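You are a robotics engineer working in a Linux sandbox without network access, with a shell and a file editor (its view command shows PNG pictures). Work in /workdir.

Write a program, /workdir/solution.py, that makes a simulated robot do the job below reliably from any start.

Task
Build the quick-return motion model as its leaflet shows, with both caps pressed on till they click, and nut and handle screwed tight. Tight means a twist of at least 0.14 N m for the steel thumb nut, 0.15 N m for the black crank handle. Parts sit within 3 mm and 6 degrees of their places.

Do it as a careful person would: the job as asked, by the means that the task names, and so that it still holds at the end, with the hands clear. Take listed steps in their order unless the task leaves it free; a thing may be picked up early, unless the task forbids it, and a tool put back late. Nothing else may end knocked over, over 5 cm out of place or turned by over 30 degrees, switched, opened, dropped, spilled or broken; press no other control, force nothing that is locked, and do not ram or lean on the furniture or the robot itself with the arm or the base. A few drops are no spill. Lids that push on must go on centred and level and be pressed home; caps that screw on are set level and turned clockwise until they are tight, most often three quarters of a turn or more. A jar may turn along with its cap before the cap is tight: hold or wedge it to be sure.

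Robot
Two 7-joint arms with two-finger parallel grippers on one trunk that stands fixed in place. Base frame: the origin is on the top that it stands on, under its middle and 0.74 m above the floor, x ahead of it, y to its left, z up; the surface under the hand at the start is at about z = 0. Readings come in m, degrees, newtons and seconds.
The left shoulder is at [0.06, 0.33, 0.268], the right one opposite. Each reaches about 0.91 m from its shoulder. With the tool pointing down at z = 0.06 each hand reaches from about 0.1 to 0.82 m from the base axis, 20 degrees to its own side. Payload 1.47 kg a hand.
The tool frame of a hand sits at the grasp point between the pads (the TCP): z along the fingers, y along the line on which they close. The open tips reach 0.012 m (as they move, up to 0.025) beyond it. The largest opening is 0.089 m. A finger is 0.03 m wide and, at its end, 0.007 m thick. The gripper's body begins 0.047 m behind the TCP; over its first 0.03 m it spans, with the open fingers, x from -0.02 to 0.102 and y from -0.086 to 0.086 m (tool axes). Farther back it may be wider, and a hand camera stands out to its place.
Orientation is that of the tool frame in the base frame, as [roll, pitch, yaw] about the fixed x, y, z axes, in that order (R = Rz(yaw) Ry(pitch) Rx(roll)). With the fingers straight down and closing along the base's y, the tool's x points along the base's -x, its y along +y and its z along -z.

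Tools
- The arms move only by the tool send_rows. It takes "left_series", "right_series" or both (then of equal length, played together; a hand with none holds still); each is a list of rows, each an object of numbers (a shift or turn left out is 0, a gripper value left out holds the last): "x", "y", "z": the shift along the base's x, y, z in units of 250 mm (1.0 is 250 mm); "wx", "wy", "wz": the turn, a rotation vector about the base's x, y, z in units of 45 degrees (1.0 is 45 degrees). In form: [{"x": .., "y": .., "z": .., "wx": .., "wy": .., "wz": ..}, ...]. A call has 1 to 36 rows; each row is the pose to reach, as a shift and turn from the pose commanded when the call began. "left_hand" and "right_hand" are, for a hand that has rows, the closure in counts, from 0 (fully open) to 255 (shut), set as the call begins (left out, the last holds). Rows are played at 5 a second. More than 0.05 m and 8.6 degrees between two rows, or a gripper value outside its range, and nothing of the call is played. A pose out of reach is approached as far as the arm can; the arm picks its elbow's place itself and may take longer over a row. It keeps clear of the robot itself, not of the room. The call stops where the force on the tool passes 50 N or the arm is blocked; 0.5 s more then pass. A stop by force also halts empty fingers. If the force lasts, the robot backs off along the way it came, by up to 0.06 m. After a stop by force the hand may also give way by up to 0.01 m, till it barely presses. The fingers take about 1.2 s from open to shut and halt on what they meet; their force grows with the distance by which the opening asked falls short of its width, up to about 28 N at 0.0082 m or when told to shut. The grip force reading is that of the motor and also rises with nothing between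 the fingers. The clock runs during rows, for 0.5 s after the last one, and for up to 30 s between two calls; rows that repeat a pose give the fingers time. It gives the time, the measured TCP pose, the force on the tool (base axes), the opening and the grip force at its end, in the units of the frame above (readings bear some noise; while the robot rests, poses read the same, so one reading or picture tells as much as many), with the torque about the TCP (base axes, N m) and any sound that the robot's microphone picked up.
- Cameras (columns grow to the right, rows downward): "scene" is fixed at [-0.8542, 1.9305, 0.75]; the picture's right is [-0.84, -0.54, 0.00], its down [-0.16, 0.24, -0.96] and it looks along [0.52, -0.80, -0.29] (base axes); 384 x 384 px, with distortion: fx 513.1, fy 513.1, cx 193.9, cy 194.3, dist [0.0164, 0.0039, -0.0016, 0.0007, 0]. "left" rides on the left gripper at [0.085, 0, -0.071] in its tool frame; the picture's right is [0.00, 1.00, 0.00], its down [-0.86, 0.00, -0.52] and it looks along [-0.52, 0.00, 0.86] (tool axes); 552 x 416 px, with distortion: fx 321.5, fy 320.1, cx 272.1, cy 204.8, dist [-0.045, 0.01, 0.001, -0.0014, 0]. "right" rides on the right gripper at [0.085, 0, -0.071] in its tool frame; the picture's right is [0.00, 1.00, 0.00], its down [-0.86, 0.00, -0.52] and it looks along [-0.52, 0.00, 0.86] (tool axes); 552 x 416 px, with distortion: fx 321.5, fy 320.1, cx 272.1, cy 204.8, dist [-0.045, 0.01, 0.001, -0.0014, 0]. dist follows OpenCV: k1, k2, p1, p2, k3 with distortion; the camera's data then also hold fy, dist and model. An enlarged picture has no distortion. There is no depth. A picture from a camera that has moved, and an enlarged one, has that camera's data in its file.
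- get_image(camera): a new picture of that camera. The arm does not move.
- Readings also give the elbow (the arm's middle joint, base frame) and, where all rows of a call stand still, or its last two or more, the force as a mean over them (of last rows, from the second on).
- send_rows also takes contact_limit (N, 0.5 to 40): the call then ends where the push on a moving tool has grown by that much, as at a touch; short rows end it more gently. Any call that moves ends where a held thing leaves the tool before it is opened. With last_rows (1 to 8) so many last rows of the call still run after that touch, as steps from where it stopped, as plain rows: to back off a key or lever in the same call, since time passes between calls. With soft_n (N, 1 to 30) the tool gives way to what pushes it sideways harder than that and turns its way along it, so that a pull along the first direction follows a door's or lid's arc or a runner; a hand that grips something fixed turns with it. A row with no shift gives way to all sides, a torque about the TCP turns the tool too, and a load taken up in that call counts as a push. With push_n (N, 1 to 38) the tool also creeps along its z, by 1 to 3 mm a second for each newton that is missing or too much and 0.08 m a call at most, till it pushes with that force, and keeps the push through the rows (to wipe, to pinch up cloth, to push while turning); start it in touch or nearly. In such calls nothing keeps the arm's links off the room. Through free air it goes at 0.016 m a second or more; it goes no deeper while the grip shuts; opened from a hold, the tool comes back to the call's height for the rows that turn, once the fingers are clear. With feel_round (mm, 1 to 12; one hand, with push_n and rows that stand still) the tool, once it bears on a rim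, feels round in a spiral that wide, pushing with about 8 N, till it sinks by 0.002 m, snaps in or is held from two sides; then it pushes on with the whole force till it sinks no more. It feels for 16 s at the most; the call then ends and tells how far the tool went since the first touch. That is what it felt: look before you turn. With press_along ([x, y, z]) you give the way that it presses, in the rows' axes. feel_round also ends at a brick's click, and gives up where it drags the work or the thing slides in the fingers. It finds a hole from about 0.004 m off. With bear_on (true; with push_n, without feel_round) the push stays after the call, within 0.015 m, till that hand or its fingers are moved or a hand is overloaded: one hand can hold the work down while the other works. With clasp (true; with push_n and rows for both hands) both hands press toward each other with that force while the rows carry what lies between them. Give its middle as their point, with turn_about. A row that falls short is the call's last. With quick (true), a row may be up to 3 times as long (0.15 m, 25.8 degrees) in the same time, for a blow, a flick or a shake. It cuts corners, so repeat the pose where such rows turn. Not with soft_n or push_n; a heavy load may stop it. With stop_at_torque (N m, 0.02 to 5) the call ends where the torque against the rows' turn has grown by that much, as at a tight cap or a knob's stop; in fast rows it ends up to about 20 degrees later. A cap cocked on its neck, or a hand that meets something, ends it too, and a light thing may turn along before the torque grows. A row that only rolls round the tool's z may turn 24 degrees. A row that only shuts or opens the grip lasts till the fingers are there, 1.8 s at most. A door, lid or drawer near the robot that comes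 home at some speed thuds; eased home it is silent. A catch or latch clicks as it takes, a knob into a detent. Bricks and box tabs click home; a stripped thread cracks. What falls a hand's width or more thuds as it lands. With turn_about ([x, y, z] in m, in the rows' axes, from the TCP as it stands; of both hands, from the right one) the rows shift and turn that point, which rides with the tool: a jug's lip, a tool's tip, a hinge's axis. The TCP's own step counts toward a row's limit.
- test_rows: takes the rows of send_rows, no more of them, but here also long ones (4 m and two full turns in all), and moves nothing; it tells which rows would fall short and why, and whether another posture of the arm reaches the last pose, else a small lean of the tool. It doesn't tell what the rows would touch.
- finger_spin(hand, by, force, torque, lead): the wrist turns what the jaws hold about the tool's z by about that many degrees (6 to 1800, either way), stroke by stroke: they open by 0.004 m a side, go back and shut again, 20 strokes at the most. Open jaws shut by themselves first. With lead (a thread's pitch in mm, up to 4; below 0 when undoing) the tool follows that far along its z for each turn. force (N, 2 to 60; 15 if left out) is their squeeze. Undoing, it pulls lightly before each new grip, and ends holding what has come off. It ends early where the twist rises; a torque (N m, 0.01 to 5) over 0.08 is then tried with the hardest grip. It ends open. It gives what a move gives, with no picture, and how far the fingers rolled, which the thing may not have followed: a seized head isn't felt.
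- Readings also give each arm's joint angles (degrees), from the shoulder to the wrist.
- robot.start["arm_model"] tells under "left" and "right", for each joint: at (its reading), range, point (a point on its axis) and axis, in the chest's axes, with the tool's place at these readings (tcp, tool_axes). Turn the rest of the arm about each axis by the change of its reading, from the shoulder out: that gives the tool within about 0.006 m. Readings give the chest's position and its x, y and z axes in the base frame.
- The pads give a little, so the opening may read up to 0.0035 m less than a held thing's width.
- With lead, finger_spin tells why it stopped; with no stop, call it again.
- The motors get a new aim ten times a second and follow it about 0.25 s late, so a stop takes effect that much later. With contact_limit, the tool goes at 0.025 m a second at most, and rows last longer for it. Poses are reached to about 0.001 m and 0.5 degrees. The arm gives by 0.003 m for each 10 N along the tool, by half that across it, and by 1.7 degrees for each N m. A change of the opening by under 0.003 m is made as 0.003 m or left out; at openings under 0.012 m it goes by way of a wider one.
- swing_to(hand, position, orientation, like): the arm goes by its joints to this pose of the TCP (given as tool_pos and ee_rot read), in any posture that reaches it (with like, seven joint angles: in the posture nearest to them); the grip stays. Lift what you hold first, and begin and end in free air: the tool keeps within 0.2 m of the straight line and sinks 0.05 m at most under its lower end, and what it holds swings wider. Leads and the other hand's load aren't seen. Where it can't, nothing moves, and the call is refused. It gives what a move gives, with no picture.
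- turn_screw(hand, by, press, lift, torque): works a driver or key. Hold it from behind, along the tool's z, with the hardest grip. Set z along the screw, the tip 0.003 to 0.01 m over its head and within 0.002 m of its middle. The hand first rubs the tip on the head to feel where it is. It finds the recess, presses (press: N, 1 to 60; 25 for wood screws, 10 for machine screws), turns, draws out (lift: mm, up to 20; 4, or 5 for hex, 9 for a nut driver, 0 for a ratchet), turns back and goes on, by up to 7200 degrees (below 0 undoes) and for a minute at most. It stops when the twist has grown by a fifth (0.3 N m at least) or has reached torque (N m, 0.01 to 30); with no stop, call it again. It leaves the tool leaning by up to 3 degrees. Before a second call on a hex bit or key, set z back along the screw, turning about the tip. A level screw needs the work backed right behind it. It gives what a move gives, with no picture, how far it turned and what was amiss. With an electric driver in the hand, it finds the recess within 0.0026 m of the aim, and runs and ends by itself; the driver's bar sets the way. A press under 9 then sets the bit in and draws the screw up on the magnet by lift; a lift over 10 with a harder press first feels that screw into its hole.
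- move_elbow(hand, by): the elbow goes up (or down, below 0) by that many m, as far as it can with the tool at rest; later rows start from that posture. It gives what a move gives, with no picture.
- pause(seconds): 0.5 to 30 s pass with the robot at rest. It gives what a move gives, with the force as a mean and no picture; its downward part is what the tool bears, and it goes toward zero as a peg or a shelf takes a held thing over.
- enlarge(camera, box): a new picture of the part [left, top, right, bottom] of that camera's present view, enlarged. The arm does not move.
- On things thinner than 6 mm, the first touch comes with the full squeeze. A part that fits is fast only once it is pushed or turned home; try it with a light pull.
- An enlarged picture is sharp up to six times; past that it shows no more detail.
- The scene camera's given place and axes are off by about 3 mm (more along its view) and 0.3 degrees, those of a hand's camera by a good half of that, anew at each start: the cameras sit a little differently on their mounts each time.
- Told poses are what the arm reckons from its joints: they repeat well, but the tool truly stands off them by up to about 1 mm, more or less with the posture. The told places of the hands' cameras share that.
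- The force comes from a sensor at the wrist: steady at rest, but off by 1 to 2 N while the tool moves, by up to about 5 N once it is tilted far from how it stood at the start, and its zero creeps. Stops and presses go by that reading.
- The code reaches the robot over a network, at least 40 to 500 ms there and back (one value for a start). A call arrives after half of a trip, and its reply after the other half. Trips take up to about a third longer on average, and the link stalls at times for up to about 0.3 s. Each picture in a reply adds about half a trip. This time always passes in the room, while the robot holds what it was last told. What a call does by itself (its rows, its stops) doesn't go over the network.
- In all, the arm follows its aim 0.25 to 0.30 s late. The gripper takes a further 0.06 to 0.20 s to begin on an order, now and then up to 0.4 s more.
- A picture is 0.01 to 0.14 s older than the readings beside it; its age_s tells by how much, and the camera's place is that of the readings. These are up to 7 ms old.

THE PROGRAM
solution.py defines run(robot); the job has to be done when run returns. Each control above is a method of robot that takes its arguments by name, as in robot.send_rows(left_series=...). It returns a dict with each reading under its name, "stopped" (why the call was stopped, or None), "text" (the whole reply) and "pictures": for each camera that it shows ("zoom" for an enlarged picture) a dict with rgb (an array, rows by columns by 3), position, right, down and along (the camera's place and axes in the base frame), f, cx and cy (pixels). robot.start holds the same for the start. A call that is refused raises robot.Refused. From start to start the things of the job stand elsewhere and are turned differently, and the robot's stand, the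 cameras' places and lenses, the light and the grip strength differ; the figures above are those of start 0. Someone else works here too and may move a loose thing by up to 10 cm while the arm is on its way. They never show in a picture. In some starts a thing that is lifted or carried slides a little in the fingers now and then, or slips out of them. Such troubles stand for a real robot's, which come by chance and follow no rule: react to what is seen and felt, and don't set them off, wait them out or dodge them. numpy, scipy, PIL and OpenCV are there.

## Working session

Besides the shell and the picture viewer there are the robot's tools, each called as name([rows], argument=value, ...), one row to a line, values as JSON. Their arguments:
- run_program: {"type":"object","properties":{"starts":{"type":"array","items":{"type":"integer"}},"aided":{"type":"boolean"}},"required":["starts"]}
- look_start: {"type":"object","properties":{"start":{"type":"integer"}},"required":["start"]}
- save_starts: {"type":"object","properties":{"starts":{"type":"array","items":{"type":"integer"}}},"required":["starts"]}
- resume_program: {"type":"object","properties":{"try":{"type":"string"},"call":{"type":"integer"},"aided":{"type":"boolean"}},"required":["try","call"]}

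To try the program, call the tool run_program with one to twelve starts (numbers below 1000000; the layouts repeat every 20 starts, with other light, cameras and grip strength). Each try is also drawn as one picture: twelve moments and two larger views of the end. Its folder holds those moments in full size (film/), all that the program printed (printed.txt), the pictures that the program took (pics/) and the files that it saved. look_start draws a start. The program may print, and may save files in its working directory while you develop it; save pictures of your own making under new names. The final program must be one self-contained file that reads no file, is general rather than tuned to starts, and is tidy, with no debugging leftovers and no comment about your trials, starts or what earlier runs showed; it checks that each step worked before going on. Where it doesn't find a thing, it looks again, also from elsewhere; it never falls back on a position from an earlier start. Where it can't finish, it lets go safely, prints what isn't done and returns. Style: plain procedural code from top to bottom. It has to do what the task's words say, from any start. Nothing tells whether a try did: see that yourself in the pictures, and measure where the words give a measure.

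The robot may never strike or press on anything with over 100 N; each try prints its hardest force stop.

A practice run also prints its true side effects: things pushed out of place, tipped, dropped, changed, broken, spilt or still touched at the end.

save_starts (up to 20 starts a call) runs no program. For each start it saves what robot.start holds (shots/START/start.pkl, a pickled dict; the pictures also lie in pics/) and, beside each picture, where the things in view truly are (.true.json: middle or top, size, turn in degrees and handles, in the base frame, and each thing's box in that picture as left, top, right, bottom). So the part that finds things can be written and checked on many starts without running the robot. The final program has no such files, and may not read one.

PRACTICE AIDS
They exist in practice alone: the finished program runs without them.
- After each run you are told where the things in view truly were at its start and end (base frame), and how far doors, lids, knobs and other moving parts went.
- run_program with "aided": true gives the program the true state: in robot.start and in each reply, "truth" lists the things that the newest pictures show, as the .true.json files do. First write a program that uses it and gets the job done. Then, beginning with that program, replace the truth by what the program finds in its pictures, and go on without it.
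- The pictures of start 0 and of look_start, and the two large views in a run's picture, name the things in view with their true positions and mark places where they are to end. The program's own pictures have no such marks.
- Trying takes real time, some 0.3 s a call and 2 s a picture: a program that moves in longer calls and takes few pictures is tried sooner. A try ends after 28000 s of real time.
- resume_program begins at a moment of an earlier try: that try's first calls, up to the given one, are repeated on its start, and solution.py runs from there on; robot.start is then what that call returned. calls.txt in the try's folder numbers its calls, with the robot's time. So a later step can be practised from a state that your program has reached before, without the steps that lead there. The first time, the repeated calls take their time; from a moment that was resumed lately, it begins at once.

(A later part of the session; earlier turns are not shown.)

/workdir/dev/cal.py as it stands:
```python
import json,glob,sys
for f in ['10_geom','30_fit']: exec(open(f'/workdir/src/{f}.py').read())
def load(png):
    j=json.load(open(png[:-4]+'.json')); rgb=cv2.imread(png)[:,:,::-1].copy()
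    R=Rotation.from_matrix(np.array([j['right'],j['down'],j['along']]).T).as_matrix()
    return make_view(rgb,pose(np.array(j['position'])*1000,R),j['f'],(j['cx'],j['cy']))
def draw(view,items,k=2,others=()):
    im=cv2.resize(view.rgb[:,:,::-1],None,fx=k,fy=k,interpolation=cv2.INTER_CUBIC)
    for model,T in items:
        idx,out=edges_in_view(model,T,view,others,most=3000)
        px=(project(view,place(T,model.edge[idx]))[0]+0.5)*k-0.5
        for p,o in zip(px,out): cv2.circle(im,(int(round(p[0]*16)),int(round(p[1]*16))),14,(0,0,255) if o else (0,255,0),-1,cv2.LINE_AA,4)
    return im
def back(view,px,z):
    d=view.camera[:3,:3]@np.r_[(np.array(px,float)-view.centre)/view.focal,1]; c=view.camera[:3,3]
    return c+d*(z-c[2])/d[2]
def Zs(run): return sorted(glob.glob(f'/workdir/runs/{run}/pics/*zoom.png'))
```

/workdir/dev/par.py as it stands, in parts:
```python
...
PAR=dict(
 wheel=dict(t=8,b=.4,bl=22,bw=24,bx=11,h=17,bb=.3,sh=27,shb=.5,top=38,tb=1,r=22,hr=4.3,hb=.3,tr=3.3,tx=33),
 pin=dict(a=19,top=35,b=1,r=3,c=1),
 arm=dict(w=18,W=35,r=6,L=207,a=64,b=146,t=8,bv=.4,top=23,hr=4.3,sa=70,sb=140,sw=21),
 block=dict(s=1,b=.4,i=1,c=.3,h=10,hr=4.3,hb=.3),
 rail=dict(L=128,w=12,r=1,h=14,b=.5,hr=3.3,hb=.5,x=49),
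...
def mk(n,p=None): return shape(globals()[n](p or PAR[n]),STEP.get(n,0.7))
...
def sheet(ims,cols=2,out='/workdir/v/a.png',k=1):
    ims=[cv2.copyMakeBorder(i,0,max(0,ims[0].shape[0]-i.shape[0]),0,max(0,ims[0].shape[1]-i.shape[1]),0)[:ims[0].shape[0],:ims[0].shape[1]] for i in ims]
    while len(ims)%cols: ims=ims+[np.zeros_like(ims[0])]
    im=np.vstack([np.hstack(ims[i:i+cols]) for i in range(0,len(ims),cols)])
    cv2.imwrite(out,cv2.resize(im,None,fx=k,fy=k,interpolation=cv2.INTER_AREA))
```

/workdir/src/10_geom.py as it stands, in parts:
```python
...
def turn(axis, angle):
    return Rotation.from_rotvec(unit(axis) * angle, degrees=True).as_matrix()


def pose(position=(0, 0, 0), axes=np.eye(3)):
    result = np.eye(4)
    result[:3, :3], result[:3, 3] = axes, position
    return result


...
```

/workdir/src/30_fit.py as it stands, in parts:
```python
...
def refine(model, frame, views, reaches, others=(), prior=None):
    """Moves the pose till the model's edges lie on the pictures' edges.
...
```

```bash
cd /workdir && cat dev/par.py && cat dev/c2.py && cat tab.py && ls runs
```

```text
def cyl(profile,colour,at=(0,0),ends=(-1,1)): return solid(None,profile,colour,at,ends)
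def stud(p,bottom,at):
    return cyl([(4,bottom),(4,p['sh']-p['shb']),(4-p['shb'],p['sh']),(3,p['sh']+.01),(3,p['top']-p['tb']),(3-p['tb'],p['top'])],'steel',at,(1,1))
def wheel(p): return [cyl(bevelled(0,p['t'],p['b'],44),'blue'),
    solid(rectangle(p['bl']+p['bw'],p['bw'],p['bw']/2),[(0,p['t']),(0,p['h']-p['bb']),(-p['bb'],p['h'])],'blue',(p['bx'],0),(1,1)),
    stud(p,p['h'],(p['r'],0)),bore(p['hr'],0,p['h'],(0,0),p['hb']),bore(p['tr'],0,p['t'],(-p['tx'],0),p['hb'])]
def pin(p): return [cyl([(8,p['a']),(8,p['top']-p['b']),(8-p['b'],p['top'])],'orange'),cyl([(p['r']-p['c'],0),(p['r'],p['c']),(p['r'],p['a'])],'steel',ends=(-1,-1))]
def arm(p):
    w,W,r=p['w']/2,p['W']/2,p['r']
    up=np.vstack([arc((p['L'],0),w,0,90,7),[(p['b'],w)],arc((p['b']-r,W-r),r,0,90,5),arc((p['a']+r,W-r),r,90,180,5),[(p['a'],w)],arc((0,0),w,90,180,7)])
    o=np.vstack([up,(up*[1,-1])[-2:0:-1]])
    return [solid(o,bevelled(0,p['t'],p['bv']),'yellow'),peg(3,p['t'],p['top'],(p['L'],0)),bore(p['hr'],0,p['t'],(0,0),p['bv']),
       solid(rectangle(p['sb']-p['sa'],p['sw']),bevelled(0,p['t'],-p['bv']),None,((p['sa']+p['sb'])/2,0),hole=True)]
def block(p):
    s,b,i,c=p['s'],p['b'],p['i'],p['c']; h=p['h']
    return [solid(rectangle(20,20),[(-i-c,0),(-i,c),(-i,s),(-b,s+.01),(0,s+b),(0,h-s-b),(-b,h-s-.01),(-i,h-s),(-i,h-c),(-i-c,h)],'brass'),bore(p['hr'],0,h,(0,0),p['hb'])]
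def rail(p): return [solid(rectangle(p['L'],p['w'],p['r']),bevelled(0,p['h'],p['b']),'steel')]+[bore(p['hr'],0,p['h'],(x,0),p['hb']) for x in (-p['x'],p['x'])]
def ram(p): return [solid(rectangle(44,p['w']),[(-p['c'],0),(0,p['c']),(0,p['h']-p['b']),(-p['b'],p['h'])],'green'),peg(3,p['h'],p['top'])]
def link(p): return [solid(rectangle(p['L'],p['w'],p['w']/2),bevelled(0,p['h'],p['b']),'black')]+[bore(p['hr'],0,p['h'],(x,0),p['hb']) for x in (-p['x'],p['x'])]
def cap(p): return [cyl([(8-p['c'],0),(8,p['c']),(8,p['h']-p['b']),(8-p['b'],p['h'])],'white'),
    solid(None,[(p['hr']+p['hb'],0),(p['hr'],p['hb']),(p['hr'],9)],None,ends=(-1,-1),hole=True)]
def nut(p): return [cyl([(p['r']-.3,p['a']),(p['r'],p['a']+.3),(p['r'],p['h']-p['b']),(p['r']-p['b'],p['h'])],'steel'),cyl([(p['cr']-p['cb'],0),(p['cr'],p['cb']),(p['cr'],p['a'])],'steel',ends=(-1,-1)),bore(p['hr'],0,p['h'],(0,0),p['hb'])]
def handle(p): return [cyl([(p['r0']-.3,0),(p['r0'],.3),(p['r0'],p['a']),(p['r1'],p['a']+.3),(p['r1'],p['h']-p['bz']),(p['r1']-p['b'],p['h'])],'black')]
def double(p):
    up=np.array([(p['L'],0),(p['a'],p['W']),(p['a'],p['w']),(-p['a'],p['w']),(-p['a'],p['W'])])
    return [solid(np.vstack([up,-up]),bevelled(0,p['h'],p['b']),'red')]+[bore(p['hr'],0,p['h'],(x,0),p['hb']) for x in (-p['x'],p['x'])]
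def curved(p):
    R,w,W=p['R'],p['w'],p['W']; pol=lambda r,a: arc((0,0),r,a,a,1)
    o=np.vstack([arc((0,0),R+w,p['a0'],p['a1'],16),pol(R+W,p['a1']),pol(p['Rt'],p['at']),pol(R-W,p['a1']),arc((0,0),R-w,p['a1'],p['a0'],16)])
    return [solid(o,bevelled(0,p['h'],p['b']),'red')]+[bore(p['hr'],0,p['h'],pol(R,a)[0],p['hb']) for a in (p['h0'],p['h1'])]
def board(p):
    z=p['z']; A=(p['ax'],p['ay']); Pv=(p['px'],p['py'])
    pegs=[(p['x0'],p['y0']),(p['x1'],p['y0']),(p['x0'],p['y1']),(p['x1'],p['y1']),(p['x2'],p['y2']),(p['x2'],p['y3'])]
    return [solid(rectangle(p['L'],p['W'],p['cr']),[(0,0),(0,z-p['b']),(-p['b'],z)],'white'),
      cyl([(p['wr'],z),(p['wr'],p['wz'])],'black',A,(1,1)),peg(4,p['wz'],p['az'],A),
      cyl([(p['pr'],z),(p['pr'],p['pz']-p['pb']),(p['pr']-p['pb'],p['pz'])],'black',Pv,(1,1)),stud(p,p['pz'],Pv),
      solid(None,[(p['hr'],z-10),(p['hr'],z-p['hb']),(p['hr']+p['hb'],z)],None,(p['hx'],p['hy']),(1,1),True)]+\
      [peg(3,z,p['rz'],a) for a in pegs[:4]]+[peg(p['r2'],z,p['qz'],a) for a in pegs[4:]+[(p['cx0'],p['cy0']),(p['cx1'],p['cy1'])]]
PAR=dict(
 wheel=dict(t=8,b=.4,bl=22,bw=24,bx=11,h=17,bb=.3,sh=27,shb=.5,top=38,tb=1,r=22,hr=4.3,hb=.3,tr=3.3,tx=33),
 pin=dict(a=19,top=35,b=1,r=3,c=1),
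 arm=dict(w=18,W=35,r=6,L=207,a=64,b=146,t=8,bv=.4,top=23,hr=4.3,sa=70,sb=140,sw=21),
 block=dict(s=1,b=.4,i=1,c=.3,h=10,hr=4.3,hb=.3),
 rail=dict(L=128,w=12,r=1,h=14,b=.5,hr=3.3,hb=.5,x=49),
 ram=dict(w=26,c=.3,h=30,b=.8,top=44),
 link=dict(L=93,w=18,h=6,b=.4,hr=3.4,hb=.4,x=37.5),
 cap=dict(c=.5,h=13,b=1.5,hr=3.2,hb=.6),
 nut=dict(r=10.8,a=3,h=13,b=.3,cr=8,cb=.5,hr=3.2,hb=.7),
 handle=dict(r0=12.8,a=11,r1=12.5,h=22,bz=3,b=3),
 double=dict(L=54,a=34,W=14,w=6.5,h=12,b=.3,hr=2.9,hb=.3,x=22),
 curved=dict(R=64,w=6.5,W=14,a0=-135,a1=-72,Rt=64,at=-52,h=12,b=.3,hr=2.9,hb=.3,h0=-126,h1=-80),
 board=dict(L=316,W=212,cr=4,z=17,b=.6,ax=-30.5,ay=32,px=-134,py=32,wr=12,wz=20,az=36,pr=13,pz=37,pb=.3,sh=45,shb=.5,top=56,tb=1,hr=3.3,hb=.3,hx=-30.5,hy=-1,
    x0=65,x1=104,y0=12,y1=-86,x2=136,y2=-15,y3=-59,rz=28,r2=2.5,qz=26,cx0=-68,cy0=-20,cx1=-20,cy1=-31))
STEP=dict(wheel=1.5,arm=1.5,board=1.5,rail=1,double=1,curved=1,link=1,ram=1)
def mk(n,p=None): return shape(globals()[n](p or PAR[n]),STEP.get(n,0.7))
def calibrate(n,obs,free,reaches=(1.5,1,.6,.4,.3,.3),sig=0.7):
    """obs: list of [view,T]; each pose is tied to its first value along the line of sight"""
    p=PAR[n]; p0=dict(p); T0=[o[1].copy() for o in obs]
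    for reach in reaches:
        m=mk(n); D=[]
        key=lambda m: np.c_[m.edge,4*m.face_a,4*m.face_b]
        for k in free:
            q=dict(p); q[k]+=0.05; m2=mk(n,q); d,i=cKDTree(key(m2)).query(key(m))
            dd=m2.edge[i]-m.edge; dd-=m2.tangent[i]*(dd*m2.tangent[i]).sum(1,keepdims=True); dd/=0.05
            dd[np.linalg.norm(dd,axis=1)>2.2]=0; D.append(dd)
        D=np.array(D); N=len(free)+6*len(obs); rows=[];ms=[];ws=[]
        H=np.zeros((N,N)); g=np.zeros(N)
        for j,(v,T) in enumerate(obs):
            idx,out=edges_in_view(m,T,v,most=3000); r=match_edges(m,T,v,idx,reach); c=place(T,m.centre)
            J=np.zeros((len(idx),N)); J[:,:len(free)]=np.einsum('kmi,mi->mk',D[:,idx]@T[:3,:3].T,r.direction)
            s=len(free)+6*j; J[:,s:s+6]=np.c_[r.direction,np.cross(r.points-c,r.direction)]
            rows.append(J); ms.append(r.miss); ws.append(r.clear*np.minimum(r.length,1))
            K=np.diag([0.02,.02,.3,30,30,1]); H[s:s+6,s:s+6]+=K
            g[s:s+6]+=K@np.r_[place(T0[j],m.centre)-c,Rotation.from_matrix(T0[j][:3,:3]@T[:3,:3].T).as_rotvec()]
        J=np.vstack(rows); ms=np.concatenate(ms); ws=np.concatenate(ws); st=np.zeros(N)
        for i,k in enumerate(free): H[i,i]+=0.1; g[i]+=0.1*(p0[k]-p[k])
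        for so in (.6,.35,.25):
            w=ws/(1+((ms-J@st)/(so*reach))**2)**2; st=np.linalg.solve(J.T*w@J+H,J.T*w@ms+g)
        for i,k in enumerate(free): p[k]+=st[i]
        for j,o in enumerate(obs):
            s=st[len(free)+6*j:][:6]; o[1]=shifted(turned_about(o[1],place(o[1],m.centre),Rotation.from_rotvec(s[3:]).as_matrix()),s[:3])
    print(n,' '.join(f'{k}={p[k]:.2f}' for k in free))
    m=mk(n)
    for v,T in obs: print('   ',place(T,m.centre).round(1),Rotation.from_matrix(T[:3,:3]).as_euler('xyz',degrees=True).round(1))
    return [draw(v,[(m,T)],1.5) if 0 else draw(v,[(m,T)],2)[:832,:1104] for v,T in obs]
def init(n,files,c,R):
    m=mk(n); obs=[]
    for f in files:
        v=load(f); T=pose(np.array(c)-R@m.centre,R)
        T=refine(m,T,[v],[4,3,2,1.5,1],prior=(T,np.diag([.05,.05,5,3e3,3e3,10]))); obs.append([v,T])
    return obs
def sheet(ims,cols=2,out='/workdir/v/a.png',k=1):
    ims=[cv2.copyMakeBorder(i,0,max(0,ims[0].shape[0]-i.shape[0]),0,max(0,ims[0].shape[1]-i.shape[1]),0)[:ims[0].shape[0],:ims[0].shape[1]] for i in ims]
    while len(ims)%cols: ims=ims+[np.zeros_like(ims[0])]
    im=np.vstack([np.hstack(ims[i:i+cols]) for i in range(0,len(ims),cols)])
    cv2.imwrite(out,cv2.resize(im,None,fx=k,fy=k,interpolation=cv2.INTER_AREA))
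exec(open('/workdir/dev/cal.py').read()); exec(open('/workdir/dev/par.py').read())
a=Zs('005_start0'); b=Zs('007_start0'); c=Zs('007_start1'); d=Zs('007_start11'); e=Zs('007_start17'); f=Zs('004_start0')
I=np.eye(3); F=turn(X,180); al=lambda n,ex=(): [k for k in PAR[n] if k not in ex]
PAR['double'].update(a=32,W=14); PAR['curved'].update(a0=-139.5,a1=-73,h0=-129,h1=-84,at=-51.2,Rt=66); PAR['arm'].update(w=20,L=205,a=63,b=144,sa=70,sb=137,r=7)
PAR['block'].update(s=1.2,b=.4,i=1,c=.3)
ims=[]
ims+=calibrate('block',init('block',d[:3],(500,252,10),turn(Z,93)@turn(X,90))+init('block',[c[1]],(290,290,13),turn(Z,-7)),['s','i','hr','h'],reaches=(.5,.3,.2,.2))[:3]
ims+=calibrate('double',init('double',[a[21]],(334,-340,14),turn(Z,47)),al('double',['h','b','hb']))
ims+=calibrate('curved',init('curved',[a[22]],(427,-393,14),turn(Z,93)),al('curved',['h','h0','b','hb']))
ims+=calibrate('arm',init('arm',[a[4],a[5],b[3],a[13]],(410,437,25),turn(Z,11)@turn(X,21)),al('arm',['L','bv']))[:1]
calibrate('wheel',init('wheel',[a[0],b[0],a[9]],(306,329,27),turn(Z,76)),al('wheel',['b','bb','shb','hb']))
calibrate('rail',init('rail',[a[18],b[11]],(331,-186,15),turn(Z,-22)),['x','hr','L'])
calibrate('link',init('link',[a[20],b[10]],(227,-348,21),turn(Z,-7)),['x','hr','L','w'])
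sheet(ims,3,k=0.5)
for v,pts in [(load(b[6]),dict(base=((310,1200),17),top=((310,1058),37))),(load(b[7]),dict())]:
    pass
m=mk('board'); T=pose((297,51,0),turn(Z,-91)); obs=[]
vs=[load(x) for x in f[5:]]
T=refine(m,T,vs,[5,4,3,2,1],prior=(T,np.diag([.05,.05,50,3e6,3e6,10]))); print(T.round(3))
obs=[[v,T.copy()] for v in vs]
ims=[draw(v,[(m,T)],1) for v in vs]
vs=[load(x) for x in b[6:9]]
ims+=[draw(v,[(m,pose((296.5,51.5,0),turn(Z,-90.7)))],1) for v in vs]
sheet(ims,3,'/workdir/v/b.png')
import json,pickle,collections
T=collections.defaultdict(list)
for s in range(20):
    seen={}
    for c in ['scene','left','right']:
        d=json.load(open(f'shots/{s}/pics/000_{c}.true.json'))
        for t in d['things']:
            seen[(t['name'],tuple(t['centre']))]=t
    for t in seen.values(): T[t['name']].append((s,t))
for n,l in T.items():
    print(n, l[0][1]['size'], [k for k in l[0][1] if k not in ('name','centre','size','yaw','tilt','foot_top_z','box')])
    print('   '+' | '.join(f"{s}:{t['centre'][0]*1000:.0f},{t['centre'][1]*1000:.0f},{t['centre'][2]*1000:.0f} y{t['yaw']:.0f}"+(f" T{t['tilt']}" if t['tilt'] else '') for s,t in l))
for s in range(20):
    st=pickle.load(open(f'shots/{s}/start.pkl','rb'))
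    print(s, st['left_tool_pos'], st['right_tool_pos'], st['chest position'], st['pictures']['scene']['position'], st['pictures']['left']['f'], st['pictures']['left']['rgb'].shape, st['pictures']['right']['f'])
002_start1
003_start0
004_start0
005_start0
006_start0
007_start0
007_start1
007_start11
007_start17
008_start0
```

```bash
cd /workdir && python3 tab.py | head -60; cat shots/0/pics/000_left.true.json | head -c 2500
```

```text
motion board [0.316, 0.212, 0.056] []
   0:297,51,28 y-91 | 1:281,54,28 y-87 | 2:263,-13,28 y-178 | 3:292,62,28 y171 | 4:323,-36,28 y-88 | 5:271,-44,28 y-89 | 6:326,-194,28 y-94 | 7:322,-41,28 y-173 | 8:254,-35,28 y-178 | 9:311,-190,28 y-90 | 10:246,-111,28 y0 | 11:302,-85,28 y-92 | 12:321,157,28 y-90 | 13:316,-43,28 y-87 | 14:311,-40,28 y-90 | 15:279,-100,28 y-90 | 16:285,-88,28 y-85 | 17:293,-136,28 y-91 | 18:325,-67,28 y3 | 19:287,-146,28 y-92
blue crank wheel [0.088, 0.088, 0.038] []
   0:306,329,27 y-14 | 1:206,369,27 y-8 | 2:264,263,27 y-90 | 3:247,284,27 y-176 | 4:190,212,26 y-122 T10 | 5:282,282,27 y-91 | 6:185,75,26 y-57 T9 | 7:187,228,27 y158 | 8:291,273,27 y97 | 9:191,96,27 y121 T10 | 10:228,209,27 y-38 | 11:243,171,27 y-85 | 12:187,447,27 y-133 | 13:187,204,26 y-21 T9 | 14:188,192,26 y39 T9 | 15:247,252,27 y112 | 16:264,163,27 y-90 | 17:188,158,27 y-98 | 18:187,235,27 y-95 | 19:194,136,27 y46
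orange timing pin [0.016, 0.016, 0.035] []
   0:239,410,26 y116 | 1:359,287,26 y-138 | 2:296,418,26 y128 | 3:324,248,26 y38 | 4:414,269,26 y-156 | 5:513,258,26 y-29 | 6:525,114,18 y64 | 7:454,215,26 y-177 | 8:278,196,26 y25 | 9:404,33,26 y38 | 10:349,282,26 y86 | 11:458,182,26 y171 | 12:257,535,26 y159 | 13:481,272,26 y-107 | 14:386,227,26 y20 | 15:489,318,26 y-77 | 17:378,43,18 y-12 T180 | 18:290,148,26 y163 | 19:363,63,26 y147
yellow slotted arm [0.225, 0.035, 0.023] []
   0:410,437,25 y11 T21 | 1:457,437,20 y-28 | 2:363,408,20 y86 | 3:278,448,25 y-146 T21 | 4:317,374,26 y36 T6 | 5:269,392,25 y13 T21 | 6:491,215,23 y-16 T7 | 7:240,428,20 y-1 | 8:356,363,30 y0 | 9:380,188,20 y-71 | 10:514,269,22 y-3 T5 | 11:247,285,20 y16 | 12:219,587,25 y176 T9 | 13:250,309,20 y174 | 14:315,365,27 y22 T4 | 15:400,393,20 y-3 | 16:434,255,20 y27 | 17:307,348,20 y-14 | 18:252,342,25 y174 T21 | 19:321,322,20 y108 T5
brass slide block [0.02, 0.02, 0.01] []
   0:298,510,10 y171 T38 | 1:290,290,13 y-7 | 2:273,182,5 y-178 | 3:343,401,13 y75 | 4:458,178,13 y-11 | 5:194,253,11 y-42 T33 | 6:296,137,13 y161 | 7:403,172,13 y-77 | 8:459,415,9 y-155 T34 | 9:406,-4,13 y-75 | 10:528,216,10 y-85 T90 | 11:500,252,10 y-131 T90 | 12:482,467,13 y153 | 13:401,360,13 y-69 | 14:305,187,13 y-130 | 15:461,248,13 y-139 | 16:499,165,13 y-62 | 17:247,262,13 y48 | 18:363,220,13 y31 | 19:352,119,13 y1
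guide rail [0.012, 0.128, 0.014] []
   0:331,-186,15 y-112 | 0:459,-256,15 y125 | 1:343,-209,15 y11 | 1:487,-375,6 y-93 T90 | 2:256,-270,15 y-97 | 2:397,-187,15 y61 | 3:282,-153,15 y-102 | 3:424,-373,15 y-65 | 4:488,-456,15 y-6 | 4:266,-401,15 y-91 | 5:330,-290,15 y157 | 5:318,-395,15 y-94 | 6:291,-449,15 y-94 | 6:351,-482,15 y87 | 7:355,-493,13 y111 T13 | 7:284,-303,15 y-90 | 8:268,-254,15 y-91 | 8:187,-341,15 y-33 | 9:387,-641,14 y162 T7 | 9:356,-401,15 y63 | 10:213,-388,15 y63 | 10:495,-481,15 y-89 | 11:230,-327,15 y-81 | 11:207,-434,15 y-39 | 12:192,-172,15 y-2 | 12:338,-325,13 y-114 T11 | 13:284,-255,15 y-90 | 13:353,-469,15 y-85 | 14:174,-296,6 y-138 T90 | 14:318,-230,15 y92 | 15:239,-396,15 y79 | 15:396,-364,15 y4 | 16:284,-305,15 y-90 | 16:504,-461,15 y-51 | 17:213,-402,15 y-61 | 17:331,-474,15 y126 | 18:239,-281,15 y-80 | 18:525,-405,7 y-2 | 19:487,-555,15 y177 | 19:312,-381,15 y90
green ram [0.026, 0.044, 0.044] []
   0:216,-174,30 y-95 | 1:474,-255,30 y-89 | 2:373,-398,30 y44 | 3:263,-273,30 y166 | 4:297,-238,30 y-21 | 5:437,-481,30 y-71 | 6:226,-501,30 y-170 | 8:472,-475,30 y32 | 9:298,-629,30 y136 | 10:204,-451,30 y-90 | 11:406,-263,16 y117 T81 | 12:393,-237,30 y-50 | 13:247,-313,30 y-13 | 14:405,-306,30 y179 | 15:342,-360,30 y82 | 16:368,-422,30 y141 | 17:377,-372,30 y139 | 18:435,-441,30 y6 | 19:297,-425,30 y-109
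black link [0.093, 0.018, 0.006] []
   0:227,-348,21 y-7 | 1:225,-346,21 y-4 | 2:256,-382,21 y5 | 3:230,-324,21 y-12 | 4:253,-434,21 y-2 | 5:235,-437,21 y-1 | 6:266,-626,21 y-4 | 7:271,-433,21 y0 | 8:251,-432,21 y-1 | 9:271,-583,21 y0 | 10:271,-533,21 y0 | 11:233,-526,21 y5 | 12:263,-265,21 y3 | 13:271,-433,21 y0 | 14:271,-433,21 y0 | 15:265,-486,21 y1 | 16:271,-483,21 y0 | 17:229,-549,21 y-8 | 18:259,-459,21 y10 | 19:271,-533,21 y0
curved red arrow [0.094, 0.033, 0.012] []
   0:427,-394,14 y91 | 1:257,-189,14 y-135 | 2:417,-279,14 y33 | 3:443,-238,14 y-176 | 4:379,-351,14 y100 | 5:208,-269,14 y-153 | 6:470,-541,14 y92 | 7:413,-355,14 y-128 | 8:438,-272,14 y-133 | 9:408,-507,14 y39 | 10:512,-399,14 y-15 | 11:322,-409,14 y55 | 12:287,-178,14 y-54 | 13:355,-343,14 y-134 | 14:512,-357,14 y-71 | 15:355,-544,12 y-160 T16 | 16:507,-366,14 y29 | 17:462,-444,14 y-4 | 18:369,-245,14 y144 | 19:473,-430,14 y43
double red arrow [0.028, 0.108, 0.012] []
   0:334,-340,14 y-43 | 1:345,-363,14 y-173 | 2:475,-396,14 y-150 | 3:260,-392,12 y-106 T22 | 4:305,-496,12 y-108 T16 | 5:491,-351,12 y-148 T12 | 6:187,-627,13 y176 T33 | 7:519,-454,13 y-12 T22 | 8:362,-399,14 y-91 | 9:497,-588,14 y13 | 10:369,-403,14 y-96 | 11:416,-522,14 y21 | 12:238,-73,14 y94 | 13:512,-325,14 y-8 | 14:392,-422,14 y140 | 15:477,-437,14 y62 | 16:355,-541,13 y177 T8 | 17:411,-589,14 y-6 | 18:356,-412,14 y-172 | 19:194,-444,14 y159 T19
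white push cap [0.016, 0.016, 0.013] []
   0:422,230,8 y-5 T86 | 0:319,569,7 y-173 | 1:226,234,7 y-50 T180 | 1:478,393,15 y177 | 2:332,470,8 y2 T90 | 2:478,198,15 y-150 | 3:438,514,10 y-150 T38 | 3:409,343,15 y-107 | 4:495,168,15 y-124 | 4:286,167,15 y116 | 5:541,316,7 y-179 T180 | 5:287,152,7 y6 | 6:237,165,15 y71 | 6:321,187,15 y-130 | 7:461,395,15 y174 | 7:303,270,15 y-31 | 8:505,334,15 y-172 | 8:167,206,7 y-71 T180 | 9:497,54,15 y-131 | 9:475,206,15 y60 | 10:186,97,7 y-67 | 10:346,227,15 y114 | 11:349,186,15 y68 | 11:240,256,15 y58 | 12:467,580,15 y-134 | 12:443,436,15 y-25 | 13:420,181,15 y-107 | 13:255,309,15 y-102 | 14:322,288,15 y93 | 14:339,248,15 y111 | 15:459,173,15 y-93 | 16:479,112,15 y-47 | 16:404,197,15 y94 | 17:284,97,15 y119 | 17:479,275,15 y19 | 18:256,114,7 y19 T180 | 18:289,227,15 y36 | 19:409,150,15 y109 | 19:302,174,15 y92
steel thumb nut [0.022, 0.022, 0.013] []
   0:454,275,15 y52 | 1:428,360,15 y112 | 2:226,356,15 y-150 | 3:524,307,10 y76 T42 | 4:347,228,15 y163 | 5:375,277,15 y91 | 6:394,82,15 y-173 | 7:399,333,15 y-64 | 8:236,162,15 y-43 | 9:383,69,15 y15 | 10:366,121,15 y-101 | 11:238,362,15 y-121 | 12:403,568,15 y125 | 13:525,305,9 y-6 T19 | 14:523,341,10 y-103 T46 | 15:337,274,15 y-15 | 17:428,75,15 y4 | 18:513,241,7 y-113 | 19:456,118,15 y107
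black crank handle [0.026, 0.026, 0.022] []
   0:434,329,19 y-110 | 1:333,384,19 y106 | 2:476,406,19 y-73 | 3:528,459,15 y109 T22 | 4:467,352,19 y-49 | 5:467,359,19 y-98 | 6:352,2,19 y14 | 7:474,346,19 y-71 | 8:453,278,19 y-33 | 9:515,151,19 y178 | 10:295,106,19 y-46 | 11:344,384,15 y-176 T22 | 12:372,475,19 y164 | 13:409,274,19 y-52 | 14:460,135,15 y71 T25 | 15:405,176,19 y168 | 16:441,366,15 y137 T24 | 17:277,138,19 y-170 | 18:432,353,19 y81 | 19:436,251,19 y-61
parts board [0.26, 0.32, 0.027] []
   0:340,372,14 y-91 | 2:356,325,14 y-90 | 5:321,-360,9 y-91 | 6:356,125,14 y-90 | 7:356,-355,9 y-90 | 8:356,275,14 y-90 | 9:356,125,14 y-90 | 10:356,175,14 y-90 | 14:356,275,14 y-90 | 15:349,273,14 y-93 | 16:356,225,14 y-90 | 16:356,-405,9 y-90 | 18:328,-367,9 y-80 | 19:356,-455,9 y-90
motion model leaflet [0.42, 0.193, 0.265] []
   1:624,40,133 y-90 | 3:626,60,133 y-90 | 4:630,-38,133 y-90 | 7:622,19,133 y-93 | 11:610,-136,133 y-85 | 12:629,204,133 y-90 | 13:626,-40,133 y-90 | 15:626,-90,133 y-90 | 16:626,-90,133 y-90 | 17:628,-74,133 y-91
0 [0.3657, 0.2839, 0.3502] [0.3804, -0.0923, 0.3424] [0.0, 0.0001, 0.268] [-0.8542  1.9305  0.75  ] 321.5 (416, 552, 3) 321.5
1 [0.56, 0.33, 0.2585] [0.3838, -0.0782, 0.328] [-0.0, -0.0001, 0.268] [0.0673 0.2487 1.1331] 321.5 (416, 552, 3) 321.5
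2 [0.4086, 0.2181, 0.3097] [0.369, -0.1315, 0.3508] [-0.0, -0.0001, 0.268] [-0.0442  0.8277  0.7397] 321.5 (416, 552, 3) 321.5
3 [0.416, 0.2028, 0.3073] [0.3701, -0.1296, 0.3202] [-0.0001, -0.0001, 0.268] [0.0388 0.8244 0.7319] 321.5 (416, 552, 3) 321.5
4 [0.4815, 0.097, 0.2859] [0.4266, -0.2747, 0.2938] [0.0002, 0.0, 0.268] [0.0285 0.9251 0.3722] 321.5 (416, 552, 3) 321.5
5 [0.3768, 0.1077, 0.2945] [0.3897, -0.2498, 0.3014] [-0.0001, -0.0, 0.2679] [-0.19   -0.0129  1.438 ] 321.5 (416, 552, 3) 321.5
6 [0.3901, 0.0313, 0.2845] [0.1028, -0.7283, 0.2684] [-0.0, -0.0002, 0.2678] [-0.1434  0.2286  0.9376] 321.5 (416, 552, 3) 321.5
7 [0.3745, 0.1157, 0.3031] [0.4162, -0.2017, 0.2708] [-0.0001, 0.0, 0.2679] [-0.0073  0.8586  0.5881] 321.5 (416, 552, 3) 321.5
8 [0.4255, 0.1813, 0.2511] [0.3917, -0.2461, 0.2977] [0.0, 0.0, 0.2681] [0.0285 0.8799 0.5307] 321.5 (416, 552, 3) 321.5
9 [0.3897, 0.0381, 0.282] [0.3909, -0.321, 0.2872] [0.0002, 0.0, 0.2679] [-0.1411  0.3058  0.9149] 321.5 (416, 552, 3) 321.5
10 [0.3817, 0.0879, 0.3131] [0.3801, -0.3148, 0.3148] [-0.0001, 0.0, 0.2682] [0.0969 0.7236 0.5729] 321.5 (416, 552, 3) 321.5
11 [0.459, 0.0598, 0.243] [0.4698, -0.458, 0.3234] [-0.0001, 0.0001, 0.268] [ 0.0134 -0.05    1.166 ] 321.5 (416, 552, 3) 321.5
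12 [0.349, 0.4166, 0.3346] [0.4628, 0.0052, 0.2995] [-0.0001, -0.0, 0.268] [-0.2572  0.3043  1.4204] 321.5 (416, 552, 3) 321.5
13 [0.4482, 0.1156, 0.2708] [0.5495, -0.3307, 0.2707] [0.0002, 0.0, 0.2681] [ 0.0972 -0.3707  1.0424] 321.5 (416, 552, 3) 321.5
14 [0.4431, 0.1331, 0.2676] [0.4097, -0.2151, 0.3212] [-0.0001, 0.0001, 0.2678] [-0.1964 -0.1459  1.3727] 321.5 (416, 552, 3) 321.5
15 [0.4494, 0.108, 0.2671] [0.2987, -0.6517, 0.3056] [-0.0001, -0.0001, 0.268] [-0.1045 -0.0074  0.7822] 321.5 (416, 552, 3) 321.5
16 [0.4572, 0.0708, 0.2595] [0.3607, -0.29, 0.3438] [0.0001, -0.0001, 0.2682] [-0.0938 -0.0098  0.7919] 321.5 (416, 552, 3) 321.5
17 [0.4567, 0.0723, 0.242] [0.2736, -0.6688, 0.2678] [-0.0001, -0.0, 0.2679] [0.0413 0.1728 1.1161] 321.5 (416, 552, 3) 321.5
18 [0.3674, 0.135, 0.3427] [0.4008, -0.231, 0.277] [0.0001, -0.0001, 0.268] [-0.1455 -0.1796  1.4367] 321.5 (416, 552, 3) 321.5
19 [0.4628, 0.0153, 0.2985] [0.4149, -0.3353, 0.2757] [0.0, 0.0, 0.268] [-0.2166 -0.076   1.4868] 321.5 (416, 552, 3) 321.5
{"time_s": 0.0, "things": [{"name": "motion board", "centre": [0.297, 0.051, 0.028], "size": [0.316, 0.212, 0.056], "yaw": -91.0, "tilt": 0, "foot_top_z": [0.0, 0.056], "box": [-16, -13, 215, 126]}, {"name": "blue crank wheel", "centre": [0.306, 0.329, 0.027], "size": [0.088, 0.088, 0.038], "yaw": -14.0, "tilt": 0, "foot_top_z": [0.008, 0.046], "box": [272, -6, 350, 79]}, {"name": "orange timing pin", "centre": [0.239, 0.41, 0.026], "size": [0.016, 0.016, 0.035], "yaw": 116.0, "tilt": 0, "foot_top_z": [0.008, 0.043]}, {"name": "yellow slotted arm", "centre": [0.41, 0.437, 0.025], "size": [0.225, 0.035, 0.023], "yaw": 11.0, "tilt": 21, "foot_top_z": [0.008, 0.042], "box": [376, 33, 408, 205]}, {"name": "brass slide block", "centre": [0.298, 0.51, 0.01], "size": [0.02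, 0.02, 0.01], "yaw": 171.0, "tilt": 38, "foot_top_z": [-0.001, 0.02], "box": [456, 23, 478, 45]}, {"name": "guide rail", "centre": [0.331, -0.186, 0.015], "size": [0.012, 0.128, 0.014], "yaw": -112.0, "tilt": 0, "foot_top_z": [0.008, 0.022]}, {"name": "guide rail", "centre": [0.459, -0.256, 0.015], "size": [0.012, 0.128, 0.014], "yaw": 125.0, "tilt": 0, "foot_top_z": [0.008, 0.022]}, {"name": "green ram", "centre": [0.216, -0.174, 0.03], "size": [0.026, 0.044, 0.044], "yaw": -95.0, "tilt": 0, "foot_top_z": [0.008, 0.052]}, {"name": "black link", "centre": [0.227, -0.348, 0.021], "size": [0.093, 0.018, 0.006], "yaw": -7.0, "tilt": 0, "foot_top_z": [0.018, 0.024]}, {"name": "curved red arrow", "centre": [0.427, -0.394, 0.014], "size": [0.094, 0.033, 0.012], "yaw": 91.0, "tilt": 0, "foot_top_z": [0.008, 0.02]}, {"name": "double red arrow", "centre": [0.334, -0.34, 0.014], "size": [0.028, 0.108, 0.012], "yaw": -43.0, "tilt": 0, "foot_top_z": [0.008, 0.02]}, {"name": "white push cap", "centre": [0.422, 0.23, 0.008], "size": [0.016, 0.016, 0.013], "yaw": -5.0, "tilt": 86, "foot_top_z": [-0.003, 0.019], "box": [226, 129, 236, 142]}, {"name": "white push cap", "centre": [0.319, 0.569, 0.007], "size": [0.016, 0.016, 0.013], "yaw": -173.0, "tilt": 0, "foot_top_z": [0.0, 0.013], "box": [498, 47, 518, 63]}, {"name": "steel thumb nut", "centre": [0.454, 0.275, 0.015], "size": [0.022, 0.022, 0.013], "yaw": 52.0, "tilt": 0, "foot_top_z": [0.008, 0.021], "box": [257, 151, 273, 169]}, {"name": "black crank handle", "centre": [0.434, 0.329, 0.019], "size": [0.026, 0.026, 0.022], "yaw": -110.0, "tilt": 0, "foot_top_z": [0.008, 0.03], "box": [296, 135, 316, 158]}, {"name": "parts board", "centre": [0.34, 0.372, 0.
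```

View /workdir/start0/pics/000_left.png

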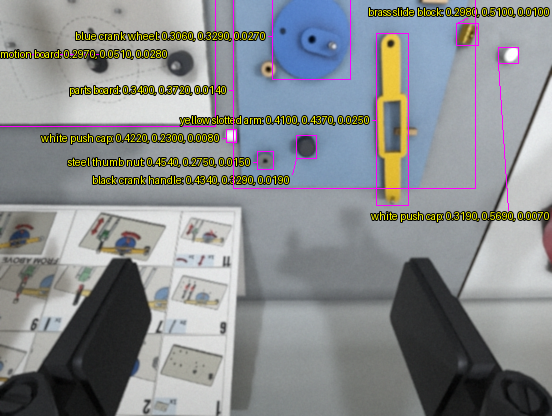

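View /workdir/start0/pics/000_right.png

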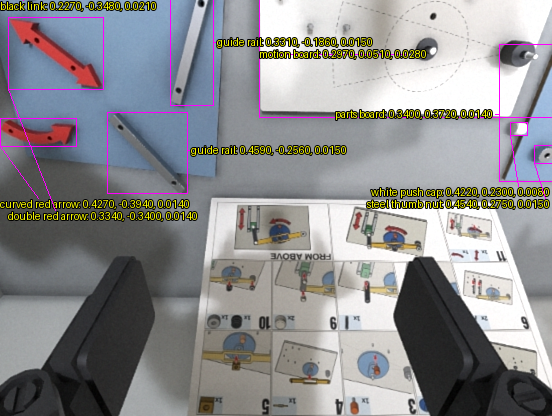

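View /workdir/start0/pics/000_scene.png

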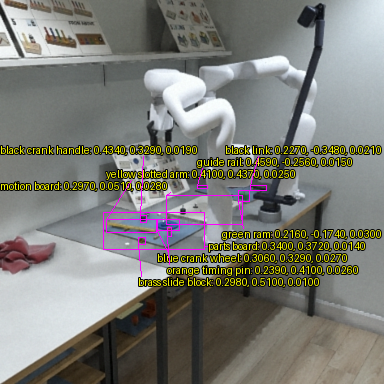

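```bash
cd /workdir && ls runs/004_start0/pics/*.png runs/003_start0/pics/*.png; cat dev/m.py; python3 dev/m.py v/a.png 2 1 $(ls runs/004_start0/pics/*zoom.png | head -4)
```

```text
runs/003_start0/pics/000_left.png
runs/003_start0/pics/000_right.png
runs/003_start0/pics/000_scene.png
runs/003_start0/pics/003_right.png
runs/003_start0/pics/004_zoom.png
runs/003_start0/pics/005_zoom.png
runs/003_start0/pics/006_zoom.png
runs/003_start0/pics/009_right.png
runs/003_start0/pics/010_zoom.png
runs/003_start0/pics/011_zoom.png
runs/003_start0/pics/012_zoom.png
runs/003_start0/pics/014_right.png
runs/003_start0/pics/015_zoom.png
runs/003_start0/pics/016_zoom.png
runs/003_start0/pics/017_zoom.png
runs/004_start0/pics/000_left.png
runs/004_start0/pics/000_right.png
runs/004_start0/pics/000_scene.png
runs/004_start0/pics/003_zoom.png
runs/004_start0/pics/004_zoom.png
runs/004_start0/pics/005_zoom.png
runs/004_start0/pics/006_zoom.png
runs/004_start0/pics/009_zoom.png
runs/004_start0/pics/011_right.png
runs/004_start0/pics/012_zoom.png
runs/004_start0/pics/013_zoom.png
runs/004_start0/pics/014_zoom.png
runs/004_start0/pics/015_zoom.png
runs/004_start0/pics/016_zoom.png
runs/004_start0/pics/017_zoom.png
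import cv2,glob,numpy as np,sys
# usage: m.py out cols flip files...
out,cols,flip=sys.argv[1],int(sys.argv[2]),int(sys.argv[3])
ims=[]
for f in sys.argv[4:]:
    im=cv2.imread(f); 
    if flip: im=im[::-1,::-1]
    c=np.zeros((420,556,3),np.uint8); s=min(1,420/im.shape[0],556/im.shape[1])
    if s<1: im=cv2.resize(im,None,fx=s,fy=s,interpolation=cv2.INTER_AREA)
    c[:im.shape[0],:im.shape[1]]=im[:420,:556]
    cv2.putText(c,f.split('/')[-1][:-4],(3,14),0,0.45,(0,255,255),1); ims.append(c)
while len(ims)%cols: ims.append(np.zeros_like(ims[0]))
cv2.imwrite(out,np.vstack([np.hstack(ims[i:i+cols]) for i in range(0,len(ims),cols)]))
```

```bash
cd /workdir && python3 dev/m.py v/a.png 3 1 runs/004_start0/pics/00{3,4,5,6,9}_zoom.png runs/004_start0/pics/01{2,3,4,5,6,7}_zoom.png runs/004_start0/pics/011_right.png
```

```text
(no output)
```

View /workdir/v/a.png

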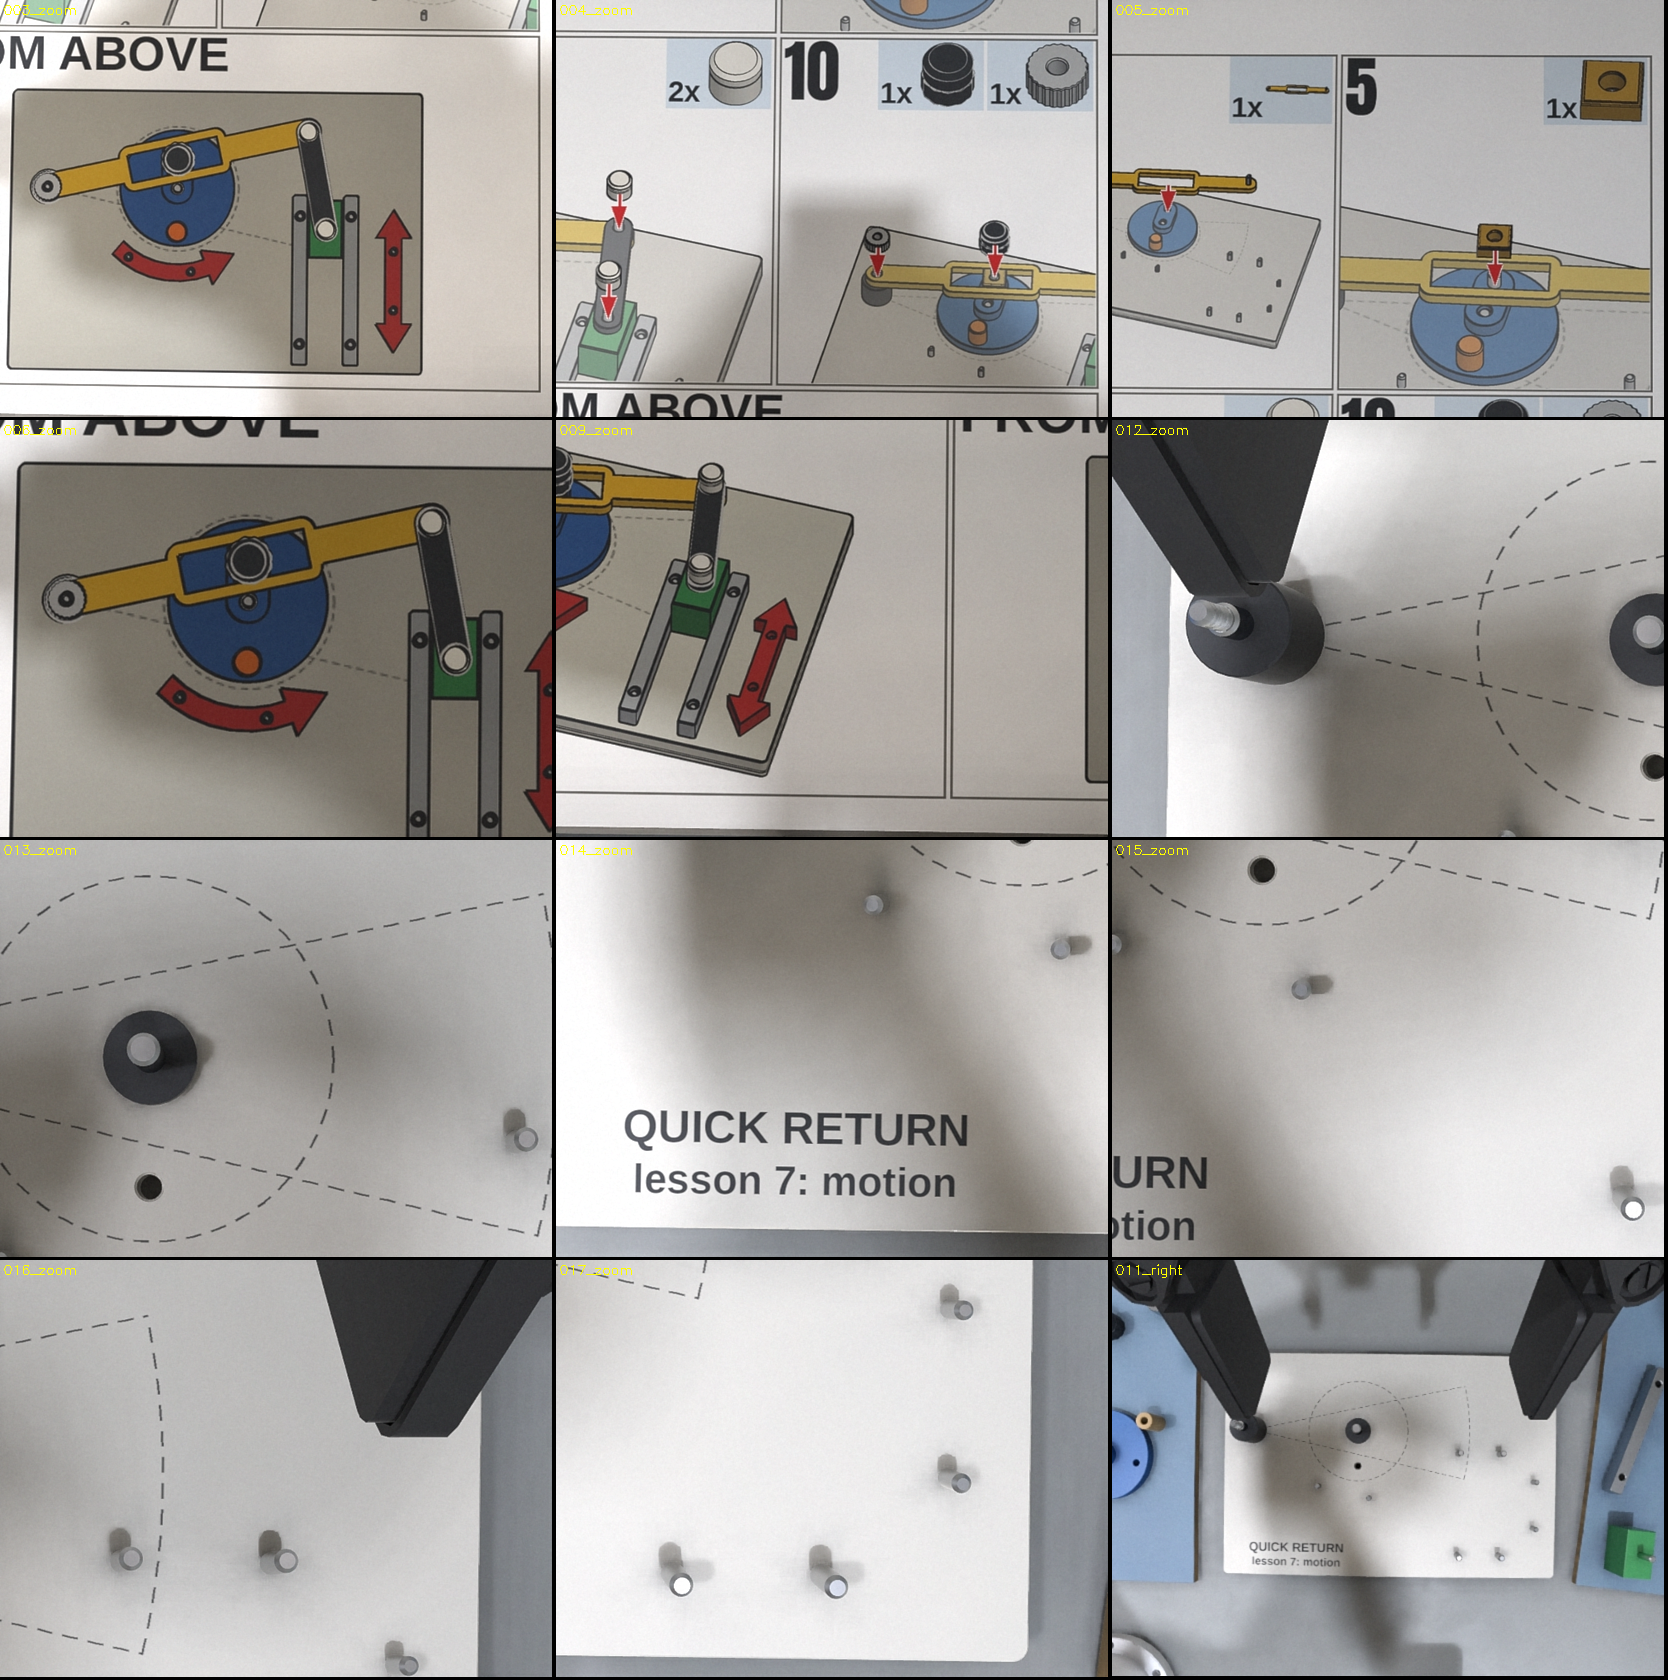

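```bash
cd /workdir && cat > dev/c3.py <<'EOF'
exec(open('/workdir/dev/cal.py').read()); exec(open('/workdir/dev/par.py').read())
b=Zs('007_start0'); f=Zs('004_start0')
PAR['board'].update(px=-130.5,y1=-84.5,y0=11.5)
m=mk('board'); T=pose((297,51,0),turn(Z,-91))
vs=[load(x) for x in f[5:]]
T=refine(m,T,vs,[5,4,3,2,1],prior=(T,np.diag([.05,.05,50,3e6,3e6,10]))); print(T.round(3))
vs2=[load(x) for x in b[6:9]]
T2=refine(m,T,vs2,[5,4,3,2,1],prior=(T,np.diag([.05,.05,50,3e6,3e6,10]))); print(T2.round(3))
ims=[draw(v,[(m,T)],1) for v in vs]+[draw(v,[(m,T2)],1) for v in vs2]
sheet(ims,3,'/workdir/v/b.png')
EOF
python3 dev/c3.py
```

```text
[[-1.30000e-02  1.00000e+00  0.00000e+00  2.95528e+02]
 [-1.00000e+00 -1.30000e-02 -0.00000e+00  5.22180e+01]
 [-0.00000e+00 -0.00000e+00  1.00000e+00  4.20000e-02]
 [ 0.00000e+00  0.00000e+00  0.00000e+00  1.00000e+00]]
[[-8.00000e-03  1.00000e+00  0.00000e+00  2.95582e+02]
 [-1.00000e+00 -8.00000e-03 -1.00000e-03  5.39070e+01]
 [-1.00000e-03 -0.00000e+00  1.00000e+00  1.20000e-02]
 [ 0.00000e+00  0.00000e+00  0.00000e+00  1.00000e+00]]
```

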